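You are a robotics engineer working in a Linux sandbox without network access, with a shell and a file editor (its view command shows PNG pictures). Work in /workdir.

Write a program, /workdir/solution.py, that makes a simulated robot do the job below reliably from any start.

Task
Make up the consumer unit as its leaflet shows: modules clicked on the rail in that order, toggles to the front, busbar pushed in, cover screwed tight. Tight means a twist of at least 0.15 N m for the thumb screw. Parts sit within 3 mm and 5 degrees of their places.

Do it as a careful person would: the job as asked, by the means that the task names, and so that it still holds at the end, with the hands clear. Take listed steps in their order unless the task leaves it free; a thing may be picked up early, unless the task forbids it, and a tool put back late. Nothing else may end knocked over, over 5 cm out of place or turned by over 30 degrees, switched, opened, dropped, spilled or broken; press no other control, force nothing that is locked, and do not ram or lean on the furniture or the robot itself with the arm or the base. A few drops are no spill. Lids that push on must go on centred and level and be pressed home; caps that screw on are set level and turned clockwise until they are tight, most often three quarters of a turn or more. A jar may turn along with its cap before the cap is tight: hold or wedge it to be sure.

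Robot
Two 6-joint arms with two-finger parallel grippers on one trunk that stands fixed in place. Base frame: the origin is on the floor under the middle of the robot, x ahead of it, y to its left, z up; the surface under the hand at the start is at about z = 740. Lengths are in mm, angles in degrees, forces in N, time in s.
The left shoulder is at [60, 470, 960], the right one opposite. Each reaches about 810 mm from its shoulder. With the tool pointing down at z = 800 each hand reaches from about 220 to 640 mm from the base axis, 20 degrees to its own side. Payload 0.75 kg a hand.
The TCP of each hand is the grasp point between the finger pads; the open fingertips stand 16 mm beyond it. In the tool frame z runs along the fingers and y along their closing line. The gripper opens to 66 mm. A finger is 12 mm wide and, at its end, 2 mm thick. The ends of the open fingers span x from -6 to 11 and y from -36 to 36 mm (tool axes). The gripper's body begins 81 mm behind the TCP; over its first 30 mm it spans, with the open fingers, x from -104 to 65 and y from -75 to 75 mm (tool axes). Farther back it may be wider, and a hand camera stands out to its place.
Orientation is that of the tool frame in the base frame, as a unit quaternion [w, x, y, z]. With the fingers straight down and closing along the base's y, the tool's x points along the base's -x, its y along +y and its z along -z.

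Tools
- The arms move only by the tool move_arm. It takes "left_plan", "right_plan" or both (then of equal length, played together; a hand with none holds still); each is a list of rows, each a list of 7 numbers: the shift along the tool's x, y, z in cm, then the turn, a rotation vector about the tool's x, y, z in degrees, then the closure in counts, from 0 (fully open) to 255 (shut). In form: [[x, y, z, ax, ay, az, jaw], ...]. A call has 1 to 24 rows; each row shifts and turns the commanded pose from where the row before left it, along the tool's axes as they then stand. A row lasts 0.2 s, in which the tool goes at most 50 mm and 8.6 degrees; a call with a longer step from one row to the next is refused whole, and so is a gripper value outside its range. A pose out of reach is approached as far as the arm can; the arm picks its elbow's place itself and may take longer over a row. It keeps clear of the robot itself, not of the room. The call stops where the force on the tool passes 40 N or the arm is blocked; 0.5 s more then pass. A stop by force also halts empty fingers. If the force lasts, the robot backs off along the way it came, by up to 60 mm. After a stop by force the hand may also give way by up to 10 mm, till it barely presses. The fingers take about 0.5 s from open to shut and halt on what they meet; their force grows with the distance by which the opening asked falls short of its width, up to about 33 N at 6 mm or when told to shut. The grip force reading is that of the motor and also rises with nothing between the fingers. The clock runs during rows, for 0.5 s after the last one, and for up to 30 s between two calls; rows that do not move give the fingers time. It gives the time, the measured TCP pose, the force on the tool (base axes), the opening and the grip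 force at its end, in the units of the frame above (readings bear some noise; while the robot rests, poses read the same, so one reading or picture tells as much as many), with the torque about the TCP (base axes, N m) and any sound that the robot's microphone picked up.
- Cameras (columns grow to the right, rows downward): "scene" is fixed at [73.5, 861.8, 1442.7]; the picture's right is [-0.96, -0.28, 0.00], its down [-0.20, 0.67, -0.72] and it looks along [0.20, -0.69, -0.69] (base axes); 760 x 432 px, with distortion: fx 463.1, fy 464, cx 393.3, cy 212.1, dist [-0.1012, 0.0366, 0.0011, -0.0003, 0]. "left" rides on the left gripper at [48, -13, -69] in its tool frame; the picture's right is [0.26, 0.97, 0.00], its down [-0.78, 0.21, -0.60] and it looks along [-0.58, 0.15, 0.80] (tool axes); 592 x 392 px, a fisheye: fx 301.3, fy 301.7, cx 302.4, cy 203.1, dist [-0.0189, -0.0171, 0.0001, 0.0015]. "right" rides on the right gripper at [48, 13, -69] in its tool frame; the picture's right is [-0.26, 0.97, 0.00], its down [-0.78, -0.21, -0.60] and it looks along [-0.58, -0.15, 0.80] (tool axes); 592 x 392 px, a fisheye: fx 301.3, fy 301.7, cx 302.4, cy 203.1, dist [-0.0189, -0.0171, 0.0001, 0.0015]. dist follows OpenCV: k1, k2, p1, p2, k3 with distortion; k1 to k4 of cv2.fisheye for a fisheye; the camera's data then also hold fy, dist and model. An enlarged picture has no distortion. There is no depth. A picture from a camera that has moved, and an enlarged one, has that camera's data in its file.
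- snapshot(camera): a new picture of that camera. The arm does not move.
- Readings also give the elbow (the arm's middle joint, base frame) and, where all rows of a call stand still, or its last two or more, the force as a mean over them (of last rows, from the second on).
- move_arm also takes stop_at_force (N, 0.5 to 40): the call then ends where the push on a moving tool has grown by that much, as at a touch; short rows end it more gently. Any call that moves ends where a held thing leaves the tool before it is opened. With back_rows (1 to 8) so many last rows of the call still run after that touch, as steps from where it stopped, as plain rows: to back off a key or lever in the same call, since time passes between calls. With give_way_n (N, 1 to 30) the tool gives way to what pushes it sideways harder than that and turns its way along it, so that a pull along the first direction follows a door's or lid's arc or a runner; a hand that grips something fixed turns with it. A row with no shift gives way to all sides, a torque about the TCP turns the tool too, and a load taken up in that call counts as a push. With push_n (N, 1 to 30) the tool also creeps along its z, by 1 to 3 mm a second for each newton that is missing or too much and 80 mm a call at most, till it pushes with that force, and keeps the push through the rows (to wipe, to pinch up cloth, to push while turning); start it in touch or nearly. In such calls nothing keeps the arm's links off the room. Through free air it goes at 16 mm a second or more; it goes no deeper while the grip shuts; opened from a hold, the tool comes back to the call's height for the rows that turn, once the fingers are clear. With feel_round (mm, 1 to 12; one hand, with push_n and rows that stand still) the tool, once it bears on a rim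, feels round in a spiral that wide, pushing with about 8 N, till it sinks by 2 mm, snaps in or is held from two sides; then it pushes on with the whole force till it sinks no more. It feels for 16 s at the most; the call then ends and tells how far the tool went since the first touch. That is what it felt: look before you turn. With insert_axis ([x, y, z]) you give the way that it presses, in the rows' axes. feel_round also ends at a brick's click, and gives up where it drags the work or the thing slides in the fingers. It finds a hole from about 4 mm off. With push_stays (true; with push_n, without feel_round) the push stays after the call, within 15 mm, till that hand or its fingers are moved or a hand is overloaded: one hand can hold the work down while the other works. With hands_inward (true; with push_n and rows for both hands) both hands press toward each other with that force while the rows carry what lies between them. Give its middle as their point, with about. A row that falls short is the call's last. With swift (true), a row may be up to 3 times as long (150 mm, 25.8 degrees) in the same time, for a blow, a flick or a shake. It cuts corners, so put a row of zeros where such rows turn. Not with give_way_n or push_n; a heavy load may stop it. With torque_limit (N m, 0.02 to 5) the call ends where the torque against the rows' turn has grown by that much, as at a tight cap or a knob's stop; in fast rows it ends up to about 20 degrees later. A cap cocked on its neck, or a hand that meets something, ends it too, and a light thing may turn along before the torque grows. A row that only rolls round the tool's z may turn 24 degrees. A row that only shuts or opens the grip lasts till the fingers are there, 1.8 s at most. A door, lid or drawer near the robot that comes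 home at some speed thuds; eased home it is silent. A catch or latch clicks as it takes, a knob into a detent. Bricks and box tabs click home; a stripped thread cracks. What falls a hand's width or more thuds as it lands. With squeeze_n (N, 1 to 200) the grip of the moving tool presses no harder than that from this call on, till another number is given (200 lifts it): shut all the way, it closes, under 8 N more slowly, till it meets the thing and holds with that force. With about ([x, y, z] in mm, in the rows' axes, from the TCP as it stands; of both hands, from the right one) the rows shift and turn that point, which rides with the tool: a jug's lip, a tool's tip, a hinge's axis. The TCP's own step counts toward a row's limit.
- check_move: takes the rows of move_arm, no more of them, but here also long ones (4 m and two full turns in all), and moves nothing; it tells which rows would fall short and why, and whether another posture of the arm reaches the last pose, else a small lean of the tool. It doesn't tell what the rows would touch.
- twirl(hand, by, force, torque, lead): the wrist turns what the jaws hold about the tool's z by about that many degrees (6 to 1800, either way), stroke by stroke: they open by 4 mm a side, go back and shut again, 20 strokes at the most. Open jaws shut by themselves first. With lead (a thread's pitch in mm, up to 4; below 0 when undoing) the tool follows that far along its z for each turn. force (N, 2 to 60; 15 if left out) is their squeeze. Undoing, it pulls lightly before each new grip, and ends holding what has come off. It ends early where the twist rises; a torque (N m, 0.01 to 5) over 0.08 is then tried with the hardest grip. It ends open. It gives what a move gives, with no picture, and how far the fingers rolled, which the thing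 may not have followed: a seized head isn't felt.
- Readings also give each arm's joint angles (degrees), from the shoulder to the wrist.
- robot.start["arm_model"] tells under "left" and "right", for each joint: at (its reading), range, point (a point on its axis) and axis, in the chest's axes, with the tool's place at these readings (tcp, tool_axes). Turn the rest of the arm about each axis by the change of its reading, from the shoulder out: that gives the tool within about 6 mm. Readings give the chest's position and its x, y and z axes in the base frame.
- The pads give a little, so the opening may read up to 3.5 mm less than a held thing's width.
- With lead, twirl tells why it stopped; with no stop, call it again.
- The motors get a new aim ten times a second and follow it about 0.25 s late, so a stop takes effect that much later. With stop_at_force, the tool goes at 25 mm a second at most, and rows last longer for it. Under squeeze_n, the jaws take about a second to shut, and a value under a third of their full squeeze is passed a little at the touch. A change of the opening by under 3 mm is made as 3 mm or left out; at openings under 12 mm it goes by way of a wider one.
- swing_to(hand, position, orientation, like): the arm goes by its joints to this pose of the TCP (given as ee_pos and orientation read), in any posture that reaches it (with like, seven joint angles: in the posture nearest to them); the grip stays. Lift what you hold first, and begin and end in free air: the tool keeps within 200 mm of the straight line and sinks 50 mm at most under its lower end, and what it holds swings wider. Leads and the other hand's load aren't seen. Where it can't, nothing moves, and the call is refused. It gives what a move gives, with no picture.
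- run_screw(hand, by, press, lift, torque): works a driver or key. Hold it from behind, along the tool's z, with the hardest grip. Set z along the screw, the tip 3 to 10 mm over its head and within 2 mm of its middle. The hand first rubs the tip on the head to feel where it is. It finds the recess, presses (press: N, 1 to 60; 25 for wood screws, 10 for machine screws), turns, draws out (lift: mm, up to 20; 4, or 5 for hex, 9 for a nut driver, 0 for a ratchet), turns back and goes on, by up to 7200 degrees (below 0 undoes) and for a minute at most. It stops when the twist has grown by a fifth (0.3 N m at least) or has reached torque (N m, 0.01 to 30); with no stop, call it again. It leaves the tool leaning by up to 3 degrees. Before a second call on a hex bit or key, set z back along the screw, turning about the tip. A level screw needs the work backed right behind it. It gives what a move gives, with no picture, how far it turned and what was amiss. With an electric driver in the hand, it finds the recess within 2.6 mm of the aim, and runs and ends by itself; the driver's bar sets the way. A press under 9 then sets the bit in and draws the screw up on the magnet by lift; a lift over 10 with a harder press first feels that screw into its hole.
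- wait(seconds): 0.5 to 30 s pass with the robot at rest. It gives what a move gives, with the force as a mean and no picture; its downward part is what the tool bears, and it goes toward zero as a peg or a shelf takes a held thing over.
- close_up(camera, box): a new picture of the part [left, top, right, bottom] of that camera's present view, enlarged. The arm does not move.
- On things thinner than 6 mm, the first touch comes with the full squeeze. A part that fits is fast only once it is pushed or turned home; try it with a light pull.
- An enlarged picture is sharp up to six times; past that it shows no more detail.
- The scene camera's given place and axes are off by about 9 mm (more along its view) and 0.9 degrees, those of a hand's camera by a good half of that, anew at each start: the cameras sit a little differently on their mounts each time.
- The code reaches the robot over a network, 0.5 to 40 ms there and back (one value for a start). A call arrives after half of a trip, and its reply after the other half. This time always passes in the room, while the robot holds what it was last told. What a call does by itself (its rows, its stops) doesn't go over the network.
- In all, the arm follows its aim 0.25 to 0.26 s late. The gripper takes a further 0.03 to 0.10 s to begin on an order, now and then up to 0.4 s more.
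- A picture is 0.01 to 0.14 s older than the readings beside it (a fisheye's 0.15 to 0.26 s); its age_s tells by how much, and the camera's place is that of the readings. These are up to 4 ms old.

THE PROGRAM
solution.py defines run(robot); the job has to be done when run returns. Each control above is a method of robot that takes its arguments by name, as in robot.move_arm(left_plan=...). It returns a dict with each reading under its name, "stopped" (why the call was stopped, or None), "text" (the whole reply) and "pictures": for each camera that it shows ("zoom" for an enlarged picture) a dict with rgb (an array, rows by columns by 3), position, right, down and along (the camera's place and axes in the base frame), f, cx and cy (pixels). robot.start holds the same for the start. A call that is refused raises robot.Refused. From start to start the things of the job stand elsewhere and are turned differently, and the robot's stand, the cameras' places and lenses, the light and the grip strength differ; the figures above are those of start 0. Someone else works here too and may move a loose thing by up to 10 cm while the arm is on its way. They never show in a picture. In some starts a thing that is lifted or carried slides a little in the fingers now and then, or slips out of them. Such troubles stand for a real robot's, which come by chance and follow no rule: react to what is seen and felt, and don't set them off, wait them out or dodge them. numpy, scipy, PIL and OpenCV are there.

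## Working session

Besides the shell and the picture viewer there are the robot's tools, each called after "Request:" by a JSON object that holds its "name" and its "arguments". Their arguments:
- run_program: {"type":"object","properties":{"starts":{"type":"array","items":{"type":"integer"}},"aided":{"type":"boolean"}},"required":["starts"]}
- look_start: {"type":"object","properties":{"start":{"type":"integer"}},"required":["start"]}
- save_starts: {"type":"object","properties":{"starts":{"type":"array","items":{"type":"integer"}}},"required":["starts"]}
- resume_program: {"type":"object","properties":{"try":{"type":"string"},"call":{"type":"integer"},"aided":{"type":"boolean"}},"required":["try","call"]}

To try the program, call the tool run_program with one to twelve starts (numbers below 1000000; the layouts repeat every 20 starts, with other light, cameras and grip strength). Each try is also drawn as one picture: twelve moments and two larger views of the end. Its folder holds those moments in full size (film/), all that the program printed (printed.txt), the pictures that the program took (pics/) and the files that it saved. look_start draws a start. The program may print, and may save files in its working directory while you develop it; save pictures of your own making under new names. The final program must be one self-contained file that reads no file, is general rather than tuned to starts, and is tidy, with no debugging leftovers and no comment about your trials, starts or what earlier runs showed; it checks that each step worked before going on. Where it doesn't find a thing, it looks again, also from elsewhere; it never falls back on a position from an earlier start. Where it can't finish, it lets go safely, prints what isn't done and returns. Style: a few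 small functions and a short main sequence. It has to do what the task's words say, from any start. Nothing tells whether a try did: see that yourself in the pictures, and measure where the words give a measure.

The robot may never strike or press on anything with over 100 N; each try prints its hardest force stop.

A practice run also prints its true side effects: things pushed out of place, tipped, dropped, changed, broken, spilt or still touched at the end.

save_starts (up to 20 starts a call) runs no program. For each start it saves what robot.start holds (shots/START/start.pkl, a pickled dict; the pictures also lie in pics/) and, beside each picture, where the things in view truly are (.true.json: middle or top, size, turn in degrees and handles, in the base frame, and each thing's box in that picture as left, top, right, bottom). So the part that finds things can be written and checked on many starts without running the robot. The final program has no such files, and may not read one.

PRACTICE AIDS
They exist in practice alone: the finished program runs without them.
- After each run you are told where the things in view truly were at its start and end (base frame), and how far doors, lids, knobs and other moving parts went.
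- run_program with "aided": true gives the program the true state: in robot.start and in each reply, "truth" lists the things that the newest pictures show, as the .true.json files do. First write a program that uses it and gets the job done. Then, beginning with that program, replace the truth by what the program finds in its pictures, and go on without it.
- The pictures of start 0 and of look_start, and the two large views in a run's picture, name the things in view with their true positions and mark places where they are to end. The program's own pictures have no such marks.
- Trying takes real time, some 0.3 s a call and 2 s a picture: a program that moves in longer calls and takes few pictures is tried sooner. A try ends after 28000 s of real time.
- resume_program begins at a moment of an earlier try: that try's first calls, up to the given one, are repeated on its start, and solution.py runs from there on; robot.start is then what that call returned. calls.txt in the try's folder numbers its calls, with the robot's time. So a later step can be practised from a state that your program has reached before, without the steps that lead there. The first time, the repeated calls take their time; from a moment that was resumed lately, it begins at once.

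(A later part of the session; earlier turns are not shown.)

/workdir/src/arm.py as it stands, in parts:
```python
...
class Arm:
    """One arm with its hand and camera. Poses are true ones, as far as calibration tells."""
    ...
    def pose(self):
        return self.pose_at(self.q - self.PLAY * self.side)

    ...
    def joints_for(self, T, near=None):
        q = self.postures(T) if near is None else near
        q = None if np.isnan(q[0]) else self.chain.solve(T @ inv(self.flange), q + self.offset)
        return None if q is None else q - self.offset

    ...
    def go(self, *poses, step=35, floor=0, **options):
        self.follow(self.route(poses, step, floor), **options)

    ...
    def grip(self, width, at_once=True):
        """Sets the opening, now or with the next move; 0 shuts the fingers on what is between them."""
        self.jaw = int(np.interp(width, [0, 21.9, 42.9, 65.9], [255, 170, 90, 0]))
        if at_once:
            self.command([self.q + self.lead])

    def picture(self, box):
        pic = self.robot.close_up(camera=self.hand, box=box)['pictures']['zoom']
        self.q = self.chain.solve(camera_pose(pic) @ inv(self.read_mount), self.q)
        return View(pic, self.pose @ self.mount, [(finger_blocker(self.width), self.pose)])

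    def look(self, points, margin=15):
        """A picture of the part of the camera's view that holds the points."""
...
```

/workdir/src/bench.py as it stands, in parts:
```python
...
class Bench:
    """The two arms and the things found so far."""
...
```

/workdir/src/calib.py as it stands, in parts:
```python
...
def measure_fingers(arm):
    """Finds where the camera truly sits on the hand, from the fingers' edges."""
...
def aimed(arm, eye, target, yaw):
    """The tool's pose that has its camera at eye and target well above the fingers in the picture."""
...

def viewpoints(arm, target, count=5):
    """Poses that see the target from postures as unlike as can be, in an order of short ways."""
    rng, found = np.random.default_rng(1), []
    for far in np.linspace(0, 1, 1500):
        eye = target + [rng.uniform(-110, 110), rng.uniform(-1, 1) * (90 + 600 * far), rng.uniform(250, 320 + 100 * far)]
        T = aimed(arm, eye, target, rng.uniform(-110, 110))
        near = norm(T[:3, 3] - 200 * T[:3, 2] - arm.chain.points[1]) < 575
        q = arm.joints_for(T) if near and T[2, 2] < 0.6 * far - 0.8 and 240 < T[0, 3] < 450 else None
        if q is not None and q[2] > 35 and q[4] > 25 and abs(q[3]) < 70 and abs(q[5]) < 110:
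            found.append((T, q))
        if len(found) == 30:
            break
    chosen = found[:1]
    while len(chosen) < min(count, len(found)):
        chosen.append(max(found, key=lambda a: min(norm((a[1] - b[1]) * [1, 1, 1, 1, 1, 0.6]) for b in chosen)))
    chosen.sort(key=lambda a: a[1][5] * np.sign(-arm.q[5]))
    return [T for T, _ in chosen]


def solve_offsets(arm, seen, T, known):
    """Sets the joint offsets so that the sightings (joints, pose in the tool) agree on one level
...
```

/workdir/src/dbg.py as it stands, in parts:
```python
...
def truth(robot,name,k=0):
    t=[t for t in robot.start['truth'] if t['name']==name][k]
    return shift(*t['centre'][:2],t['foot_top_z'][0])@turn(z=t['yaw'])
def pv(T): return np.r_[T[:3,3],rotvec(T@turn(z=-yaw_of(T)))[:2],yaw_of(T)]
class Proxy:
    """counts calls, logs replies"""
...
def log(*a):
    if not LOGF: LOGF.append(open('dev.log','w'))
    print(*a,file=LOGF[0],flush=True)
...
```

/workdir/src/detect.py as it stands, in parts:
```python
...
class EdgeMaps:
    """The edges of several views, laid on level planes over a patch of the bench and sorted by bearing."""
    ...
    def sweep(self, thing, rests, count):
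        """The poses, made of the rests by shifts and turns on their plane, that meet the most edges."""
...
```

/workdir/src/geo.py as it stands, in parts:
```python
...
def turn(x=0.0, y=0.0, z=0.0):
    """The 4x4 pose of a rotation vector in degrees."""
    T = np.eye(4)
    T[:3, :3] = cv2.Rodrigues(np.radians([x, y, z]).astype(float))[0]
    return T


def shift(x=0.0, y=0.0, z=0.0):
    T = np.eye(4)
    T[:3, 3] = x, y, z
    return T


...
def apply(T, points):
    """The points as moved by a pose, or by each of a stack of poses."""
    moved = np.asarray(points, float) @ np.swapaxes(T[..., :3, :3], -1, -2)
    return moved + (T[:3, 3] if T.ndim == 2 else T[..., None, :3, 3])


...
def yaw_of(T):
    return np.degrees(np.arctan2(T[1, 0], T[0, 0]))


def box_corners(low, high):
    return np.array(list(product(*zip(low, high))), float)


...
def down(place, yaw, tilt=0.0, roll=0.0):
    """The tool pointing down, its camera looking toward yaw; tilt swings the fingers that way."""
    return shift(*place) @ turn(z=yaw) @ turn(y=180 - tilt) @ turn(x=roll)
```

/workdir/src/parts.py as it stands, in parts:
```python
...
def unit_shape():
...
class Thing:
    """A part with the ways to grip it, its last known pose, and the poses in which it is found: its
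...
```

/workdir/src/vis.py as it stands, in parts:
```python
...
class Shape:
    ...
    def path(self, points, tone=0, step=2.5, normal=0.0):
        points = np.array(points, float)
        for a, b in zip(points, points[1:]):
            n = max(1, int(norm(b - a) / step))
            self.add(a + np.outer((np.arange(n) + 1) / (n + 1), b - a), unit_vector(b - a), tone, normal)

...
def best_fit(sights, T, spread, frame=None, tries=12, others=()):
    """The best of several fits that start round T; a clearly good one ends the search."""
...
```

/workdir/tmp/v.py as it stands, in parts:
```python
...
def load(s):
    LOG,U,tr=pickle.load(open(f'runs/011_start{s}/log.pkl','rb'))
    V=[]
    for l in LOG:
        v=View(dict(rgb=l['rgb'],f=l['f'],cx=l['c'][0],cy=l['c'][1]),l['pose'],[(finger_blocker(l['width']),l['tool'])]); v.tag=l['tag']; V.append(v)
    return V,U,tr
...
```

```bash
cd /workdir; cat > tmp/d1.py <<'E'
from v import *
from detect import *
ims=[]
for s in 2,8,9,10,13,14,16:
    V,U,tr=load(s); u=[t for t in tr if t['name']=='consumer unit'][0]; U0=shift(*u['centre'][:2],749)@turn(z=u['yaw'])
    v=[v for v in V if v.tag=='over'][0]
    th=Thing('unit',unit_shape())
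    t=time.time(); M=EdgeMaps([v],(150,-100),(600,600),3.0)
    R=M.sweep(th,[shift(z=749)],3); t1=time.time()
    print(s,'%.1fs'%(t1-t))
    for sc,T in R:
      for f in 0,180:
        G,q=best_fit([(v,th.shape)],T@turn(z=f),(5,5,10,3,3,2),tries=8)
        print('   %.2f %.2f'%(sc,q),gap(U0,T@turn(z=f)).round(),gap(U0,G).round())
    print(time.time()-t1)
    ims.append(cv2.resize(v.rgb[:,:,::-1],(400,392)))
cv2.imwrite('tmp/a.png',np.vstack([np.hstack(ims[:3]),np.hstack(ims[3:6])]))
E
python3 tmp/d1.py; grep -h "fingers" runs/011*/printed.txt; head -20 runs/016_start19/dev.log
```

```text
2 0.3s
   0.68 0.93 [ 0. 11.  0.  0.  0. -2.] [ 1. 10. -8.  1.  0. -2.]
   0.68 0.54 [  0.  11.   0.   0.   0. 178.] [  2.  10.  -8.   1.  -3. 178.]
   0.58 0.68 [ 3. 32.  0.  0.  0. -2.] [ 1. 30. -6.  1.  1. -2.]
   0.58 0.46 [  3.  32.   0.   0.   0. 178.] [  1.  33.  -2.   5.   1. 178.]
   0.55 0.59 [ 3. 53.  0.  0.  0. -2.] [ 2. 54. -7.  1. -0. -2.]
   0.55 0.43 [  3.  53.   0.   0.   0. 178.] [  2.  55.  -6.   2.   0. 178.]
1.8865690231323242
8 0.2s
   0.82 0.93 [ 0.  4.  0.  0.  0. -1.] [ 1.  1.  0.  0.  0. -0.]
   0.82 0.50 [  0.   4.   0.   0.   0. 179.] [  1.   1.   1.   1.   0. 180.]
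   0.58 0.33 [ -81.   -5.   -0.   -0.   -0. -173.] [ -82.   -6.    1.    2.    4. -173.]
   0.58 0.29 [-81.  -5.  -0.   0.   0.   7.] [-85.  -6.   3.   1.  -1.   7.]
   0.56 0.63 [ 30.   1.   0.   0.   0. 179.] [ 31.   1.   2.  -2.   0. 180.]
   0.56 0.38 [30.  1.  0.  0.  0. -1.] [34.  1.  0.  1.  1. -0.]
1.648909568786621
9 0.2s
   0.83 0.89 [ 7.  7. -0.  0.  0. -3.] [ 10.   9. -13.   2.  -1.  -2.]
   0.83 0.51 [  7.   7.  -0.   0.   0. 177.] [  9.  10.  -9.   2.  -1. 177.]
   0.64 0.55 [-17.  10.  -0.   0.   0.  -3.] [-14.  12.  -3.   0.  -1.  -2.]
   0.64 0.38 [-17.  10.  -0.   0.   0. 177.] [-13.   9.   4.  -4.  -2. 177.]
   0.63 0.65 [ 34.   7.   0.   0.   0. 177.] [ 40.   7. -12.  -2.  -0. 177.]
   0.63 0.45 [34.  7.  0.  0.  0. -3.] [ 31.   8. -13.   1.  -3.  -3.]
1.9613404273986816
10 0.2s
   0.55 0.92 [ 8. -5.  0.  0.  0. -1.] [ 9. -3. 13.  0. -2. -0.]
   0.55 0.59 [  8.  -5.   0.   0.   0. 179.] [  9.  -3.  13.  -2.  -2. 180.]
   0.53 0.40 [ -7. 133.   0.   0.   0. -88.] [ -7. 132.  -4.   0.   1. -90.]
   0.53 0.35 [ -7. 133.   0.   0.   0.  92.] [ -7. 137.  -3.  -1.   0.  91.]
   0.52 0.34 [  8. 151.   0.  -0.  -0. -90.] [ 10. 147.  -3.  -1.   2. -89.]
   0.52 0.25 [  8. 151.   0.   0.   0.  90.] [  8. 148.  -1.  -1.  -0.  92.]
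1.6745917797088623
13 0.2s
   0.85 0.94 [-12.   3.   0.   0.   0.  -1.] [-11.  -5.   9.  -0.   2.  -1.]
   0.85 0.47 [-12.   3.   0.   0.   0. 179.] [-11.  -2.   7.  -2.   3. 179.]
   0.61 0.62 [-33.   0.   0.   0.   0.  -1.] [-30.  -3.   9.  -0.   2.  -1.]
   0.61 0.37 [-33.   0.   0.   0.   0. 179.] [-30.  -3.   9.   3.   1. 179.]
   0.59 0.65 [  21.   -6.    0.   -0.   -0. -179.] [ 20.  -6.   9.   1.   1. 179.]
   0.59 0.39 [21. -6.  0.  0.  0.  1.] [25. -6.  7. -0.  2. -1.]
2.196584939956665
14 0.3s
   0.57 0.89 [ -5. -19.   0.   0.   0.  -2.] [ -2. -24.   5.  -2.  -1.  -1.]
   0.57 0.58 [ -5. -19.   0.   0.   0. 178.] [ -2. -24.   2.  -3.  -0. 179.]
   0.57 0.43 [ 7. 95.  0.  0.  0. 87.] [ 6. 92. -0.  2. -1. 88.]
   0.57 0.35 [  7.  95.   0.  -0.  -0. -93.] [  6.  99.  -0.  -0.   2. -92.]
   0.56 0.36 [ 7. 80.  0.  0.  0. 93.] [ 7. 80.  4.  0.  1. 92.]
   0.56 0.32 [  7.  80.   0.   0.   0. -87.] [  6.  80.  -1.  -0.   0. -88.]
2.225700855255127
16 0.3s
   0.74 0.95 [-2. -1.  0.  0.  0.  2.] [-0. -4.  3. -0.  1.  3.]
   0.74 0.48 [  -2.   -1.    0.   -0.   -0. -178.] [  -0.   -4.    3.   -0.   -1. -177.]
   0.56 0.29 [-17. 149.   0.   0.   0. -89.] [-18. 145.   5.  -1.   2. -88.]
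   0.56 0.24 [-17. 149.   0.   0.   0.  91.] [-17. 147.   8.   1.   2.  91.]
   0.53 0.57 [-2. 38.  0.  0.  0.  2.] [-3. 36.  3. -1.  1.  3.]
   0.53 0.37 [  -2.   38.    0.   -0.   -0. -178.] [  -4.   34.   -1.    5.    5. -178.]
1.9999704360961914
left fingers 0.39 [-5.68  1.07  0.15 -0.44  0.25  0.6 ]
right fingers 0.43 [-6.22  1.93  0.1   0.4   0.39 -0.72]
left fingers 0.54 [-3.65  2.13  3.83  0.16 -0.25  0.99]
right fingers 0.93 [ 1.88 -0.53 -1.71  0.01  0.1  -0.23]
left fingers 0.92 [-3.48 -2.23  1.06 -0.11  0.01  0.13]
right fingers 0.60 [-8.72  1.82  4.11  0.2   0.63  0.21]
left fingers 0.55 [-6.73 -3.5   4.18 -0.32 -0.15 -0.15]
right fingers 0.95 [-6.2  -1.45 -3.29 -0.63  0.2   0.12]
left fingers 0.90 [-2.78  0.67  0.94  0.74  0.22 -0.07]
right fingers 0.91 [ 2.07 -2.43  2.1  -0.18 -0.2   0.05]
left fingers 0.91 [ 1.39 -1.53 -4.34  0.28 -0.03 -0.02]
right fingers 0.97 [-1.69 -3.91  1.16 -0.03  0.44  0.29]
left fingers 0.94 [ 0.69  3.29  1.28  0.67  0.49 -0.12]
right fingers 0.95 [-8.41 -4.37  0.35  0.05  0.26 -0.87]
left fingers 0.91 [  6.68  -1.44 -10.52  -0.22  -0.21   0.34]
right fingers 0.51 [-5.27 -6.23 -3.83 -0.1   0.1  -0.58]head: cannot open 'runs/016_start19/dev.log' for reading: No such file or directory
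```

```bash
cd /workdir; for r in 012_start15 013_start4 014_start15 016_start15 017_start15 017_start16 017_start19 018_start19; do echo == $r; (cat runs/$r/dev.log 2>/dev/null || cat runs/$r/printed.txt) | grep -E "^0\.[0-9]+|offsets|fingers" | cut -c1-200; done; cat tmp/fing3.py | head -50
```

```text
== 012_start15
0.9521708279926989
left offsets [-0.   -0.38  0.19  2.98 -1.12 -0.13] flange [0.83 0.41 0.48 0.01 0.03 0.  ] worst 1.6 unit [300.82 354.53 748.61   0.     0.   -90.04]
== 013_start4
== 014_start15
== 016_start15
0.949330976526385
left offsets [-0.   -0.46  0.31  3.02 -1.21 -0.15] flange [ 0.9   0.45  0.41  0.01 -0.02  0.  ] worst 1.5 unit [300.48 354.26 748.53   0.     0.   -90.07]
0.9433288483846931
right offsets [-0.53 -0.54  0.49  1.81 -0.71  0.03] flange [ 2.13  0.57 -2.04  0.04 -0.32 -0.  ] worst 3.6 unit [300.48 354.26 748.53   0.     0.   -90.07]
== 017_start15
0.9520190706842097
left offsets [-0.   -0.41  0.09  3.   -0.97 -0.27] flange [ 0.9   0.41  0.38 -0.06  0.    0.  ] worst 1.3 unit [300.92 354.19 749.43   0.     0.   -90.19]
0.9440607480896823
right offsets [-0.58 -0.72  0.66  1.86 -0.85  0.06] flange [ 2.18  0.62 -1.95  0.05 -0.21  0.  ] worst 3.2 unit [300.92 354.19 749.43   0.     0.   -90.19]
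== 017_start16
0.9374989378339877
left offsets [-0.    0.24  0.14 -1.8   0.12 -3.05] flange [ 0.98 -0.45  0.42 -0.25 -0.04  0.01] worst 1.2 unit [291.56 119.16 747.13   0.     0.   -88.63]
0.9120215540436656
right offsets [ 0.17  0.41 -0.89  0.12  0.55 -4.35] flange [ 0.6  -0.32 -0.24  0.01 -0.   -0.02] worst 1.5 unit [291.56 119.16 747.13   0.     0.   -88.63]
== 017_start19
0.9096526272586105
left offsets [ 0.    0.07 -0.27 -1.49  2.02  3.2 ] flange [ 0.33 -0.54 -0.1  -0.14 -0.13 -0.01] worst 1.3 unit [288.37 332.17 749.1    0.     0.   -89.56]
0.9447591150014426
right offsets [ 0.94  0.49 -0.44 -2.23  0.35 -1.79] flange [ 0.3   0.05  0.57  0.23 -0.12 -0.01] worst 2.0 unit [288.37 332.17 749.1    0.     0.   -89.56]
== 018_start19
import sys; sys.path.insert(0,'dev')
from tools import *
S=[pickle.load(open(f'shots/{i}/start.pkl','rb')) for i in range(20)]
M=pickle.load(open('tmp/mount.pkl','rb'))
def seg(s,a,b,n):
    a,b=np.array(a,float),np.array(b,float); s.add(a+np.outer((np.arange(n)+1)/(n+1),b-a),unit_vector(b-a),0)
def make(p,w):
    s=Shape()
    for a,k in ((-1,'m'),(1,'p')):
        g=type('o',(),{x[1:]:v for x,v in p.items() if x[0]==k})
        y=a*(w/2+g.y0); z=-30
        A,B=(g.xa,y,g.za),(g.xb,y+a*g.yb,g.zb)
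        seg(s,A,B,10); seg(s,A,(g.xn,y+a*g.yn,z),20); seg(s,B,(g.xf,y+a*g.yf,z),20)
        seg(s,(g.xa,y+a*g.t,g.za),(g.xo,y+a*g.yo,z),20)
        seg(s,(g.v0,y+a*g.vy,g.vz),(g.vn,y+a*g.yn,z),10)
    return s
q=dict(xa=4.3,xb=-5.7,xn=16,xf=-18,yn=2.5,yf=3,t=1,xo=16,yo=25,vn=7,v0=-.6,vz=-2,vy=1,y0=0,yb=0,za=16,zb=16)
par={k+x:v for k in 'mp' for x,v in q.items()}
D='runs/009_start0/pics/'; G=[]
rng=np.random.default_rng(0); sd=(4,4,4,.4,.4,.4)
def init(v,w,T0,par): return max((fit(v,make(par,w),nudge(T0,rng.normal(size=6)*[3,3,3,.1,.1,.1]),(20,10,5,3),prior=(T0,(5,5,5,.2,.2,.2))) for k in range(12)),key=lambda r:r[1])
for h,ns in (('left',['005','007','009']),('right',['015','017','020'])):
    T0=inv(M[h]); vs=[(load(D+n+'_zoom'),w) for n,w in zip(ns,(65.9,42.9,21.9))]
    G.append(dict(T=init(*vs[0],T0,par)[0],views=vs,prior=(T0,sd),h=h))
par=bundle2(G,make,par,list(par),(14,10,8,6,5,4,3,3),sd=3)
for d in S[1:]:
    for h in M:
        v=View(d.get('pictures',d)[h]); T0=inv(M[h]); b=init(v,65.9,T0,par); G.append(dict(T=b[0],views=[(v,65.9)],prior=(T0,sd),h=h))
par=bundle2(G,make,par,list(par),(6,5,4,3,3,3),sd=3)
E=np.array([gap(np.eye(4),M[g['h']]@g['T']) for g in G]); print(E[:6]); print(E.mean(0),E.std(0),np.abs(E).max(0))
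print([round(fit(g['views'][0][0],make(par,65.9),g['T'],())[1],2) if 0 else round(fit(g['views'][0][0],make(par,65.9),g['T'],(3,))[1],2) for g in G])
sheet([(255*(draw(v,[(make(par,var),g['T'])],1)/255.)**.6).astype(np.uint8) for g in G[:2] for v,var in g['views']],3)
```

```bash
cd /workdir
python3 - <<'E'
import re
s=open('src/calib.py').read()
s=s.replace('''def viewpoints(arm, target, count=5):
    """Poses that see the target from postures as unlike as can be, in an order of short ways."""
    rng, found = np.random.default_rng(1), []
''','''def viewpoints(arm, target, count=5, seed=1):
    """Poses that see the target from postures as unlike as can be, in an order of short ways."""
    rng, found = np.random.default_rng(seed), []
''')
open('src/calib.py','w').write(s)
E
cat > solution.py <<'E'
import sys; sys.path.insert(0,'/workdir/src')
from exp import *
LOG=[]
def keep(tag,a,v):
    LOG.append(dict(tag=tag,hand=a.hand,pose=v.pose,tool=a.pose,width=a.width,rgb=v.rgb,f=v.f,c=v.centre,q=a.q,side=a.side,mount=a.mount)); return v
def calib(a,U,known):
    S=Thing('unit',unit_shape()); seen=[]
    for k,T in enumerate(viewpoints(a,U[:3,3])):
        a.go(T,rest=1); v=keep('cal',a,a.look(apply(U,S.corners),25 if k<2 else 12))
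        G,sc=best_fit([(v,S.shape)],U,(12,12,8,2,2,3),tries=40)
        log(a.hand,k,a.q.round(0),'score %.2f'%sc,gap(U,G))
        if sc>.75:
            seen.append((a.q-a.PLAY*a.side,inv(a.pose)@G)); U2,m=solve_offsets(a,seen,U,known)
            if not known: U=U2
    log(a.hand,'offsets',a.offset,'flange',gap(np.eye(4),a.flange),'worst %.1f'%m,'unit',pv(U))
    return U
def views(a,U):
    for u,v in (-290,30),(-20,110),(130,70),(260,35),(390,35):
        tg=apply(U,[u,v,0])
        if (tg[1]>40)!=(a.hand=='left'): continue
        for T in viewpoints(a,tg,2,seed=u+1000):
            a.go(T,rest=1); keep(f's{u}',a,a.look(tg+box_corners((-170,-150,0),(170,150,0)),0)); log('view',a.hand,u,a.q.round(0),(a.pose@a.mount)[:3,3]-tg,a.reply['t'])
def run(robot):
    robot=Proxy(robot); b=Bench(robot); L,R=b.arms
    U0=truth(robot,'consumer unit')
    b.use(L); log('fingers',measure_fingers(L),gap(L.read_mount,L.mount)); L.grip(13,False)
    L.go(aimed(L,np.array([330,240,1130.]),np.array([360,240,740.]),0)); v=keep('first',L,L.picture([100,0,500,340]))
    th=b.unit; M=EdgeMaps([v],(150,-100),(600,600),3.0)
    U,sc=max((best_fit([(v,th.shape)],T@turn(z=f),(5,5,10,3,3,2),tries=8) for _,T in M.sweep(th,[shift(z=749)],3) for f in (0,180)),key=lambda r:r[1])
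    log('first %.2f'%sc,gap(U0,U))
    U=shift(*U[:2,3],749)@turn(z=yaw_of(U)) if sc>.8 else U0
    U=calib(L,U,False); log('err',gap(U0,U)); views(L,U)
    L.go(down(apply(U,[50,0,250]),0,25),rest=1); keep('leaf',L,L.picture([140,0,470,260]))
    b.use(R); log('fingers',measure_fingers(R),gap(R.read_mount,R.mount)); R.grip(13,False); calib(R,U,True); views(R,U)
    pickle.dump((LOG,U,robot.start['truth']),open('log.pkl','wb')); log('t',R.reply['t'])
E
python3 - <<'E'
import sys; sys.path.insert(0,'/workdir/src')
from exp import *
class R: pass
for s in 15,16,9:
    r=R(); r.start=pickle.load(open(f'/workdir/shots/{s}/start.pkl','rb'))
    L,Rr=Arm(r,'left'),Arm(r,'right')
    T=aimed(L,np.array([330,240,1130.]),np.array([360,240,740.]),0); print(L.joints_for(T),T[:3,3])
    U={15:shift(300,360,749),16:shift(290,117,749),9:shift(398,268,749)}[s]@turn(z=-90)
    for u,v in (-290,30),(-20,110),(130,70),(260,35),(390,35):
        tg=apply(U,[u,v,0]); a=L if tg[1]>40 else Rr; t=time.time()
        for T in viewpoints(a,tg,2,seed=u+1000): print(s,u,a.hand,((T@a.mount)[:3,3]-tg).round(),a.joints_for(T).round(),'%.2f'%(time.time()-t))
E
```

```text
[ 29.69  10.78  80.87  15.71 102.59  30.66] [ 351.44  243.23 1048.5 ]
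15 -290 left [-59. -74. 302.] [ -7. -10. 123. -26.  79. -37.] 0.03
15 -290 left [ 57.  47. 314.] [-47.  23.  80.  20. 104.  46.] 0.03
15 -20 left [ 31. -33. 316.] [ 11.  28.  70.  11. 109.  23.] 0.03
15 -20 left [-54. -38. 283.] [ 12. -16. 133.  17.  41.  99.] 0.03
15 130 left [ 67.  -6. 292.] [ 42.  36.  60. -13. 109. -72.] 0.02
15 130 left [-60. -18. 293.] [ 32.  -0. 111.  18.  63.  65.] 0.03
15 260 left [-100.  -49.  268.] [ 73.  47.  48. -24. 114. -20.] 0.03
15 260 left [-11.  49. 282.] [36. 18. 92. 30. 76. 39.] 0.04
15 390 right [ 28. -30. 276.] [ 44.  19.  93.  33.  53. 105.] 0.04
15 390 right [-57. -33. 278.] [ 62.  41.  51.  -4. 102.  -7.] 0.04
[ 29.55  10.74  81.06  15.68 102.54  30.49] [ 351.74  244.26 1047.98]
16 -290 left [ 31. -13. 258.] [ -0. -14. 134.  22.  54.  99.] 0.03
16 -290 left [-59. -74. 302.] [ 37.   1. 111. -11.  93.   1.] 0.03
16 -20 left [ 46. -22. 308.] [31. 39. 52. 27. 99. 75.] 0.03
16 -20 left [-75.  78. 295.] [ 43.  15.  87.   1.  83. -14.] 0.03
16 130 right [-63. -83. 265.] [ 44.  13. 105.  41.  47.  48.] 0.05
16 130 right [  -9. -117.  289.] [ 47.  33.  60.  11.  95. -24.] 0.05
16 260 right [-76. -27. 276.] [ 47. -10. 131.  25.  32.  92.] 0.03
16 260 right [-11.  49. 282.] [ 48.  37.  60.  12. 106.  37.] 0.03
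16 390 right [ 28. -30. 276.] [ 11.  -2. 123.  36.  63.  71.] 0.03
16 390 right [105. -22. 286.] [ 33.  28.  74.  -7. 106. -75.] 0.03
[ 29.58  10.62  81.11  15.66 102.62  30.54] [ 351.05  244.44 1048.31]
9 -290 left [ 41.  81. 262.] [-37.  24.  89.  34.  85.  72.] 0.03
9 -290 left [-59. -74. 302.] [  8.   8. 101. -22.  88. -25.] 0.03
9 -20 left [-110.   24.  257.] [  9.  -1. 127.  50.  35.  46.] 0.06
9 -20 left [-110.   -7.  314.] [28. 19. 78. -3. 91.  2.] 0.06
9 130 left [-60. -18. 293.] [35. 24. 77. 17. 72. 71.] 0.04
9 130 left [-58.  47. 315.] [ 48.  29.  64. -19.  93. -54.] 0.04
9 260 right [-26. -43. 259.] [41. 34. 73. 32. 60. 76.] 0.06
9 260 right [  10. -170.  257.] [ 40.  36.  59.  10.  84. -59.] 0.06
9 390 right [-35. -67. 281.] [ 25.  11. 108.  45.  50.  65.] 0.04
9 390 right [-18. -70. 293.] [ 33.  37.  55.  15. 102.  -2.] 0.04
```

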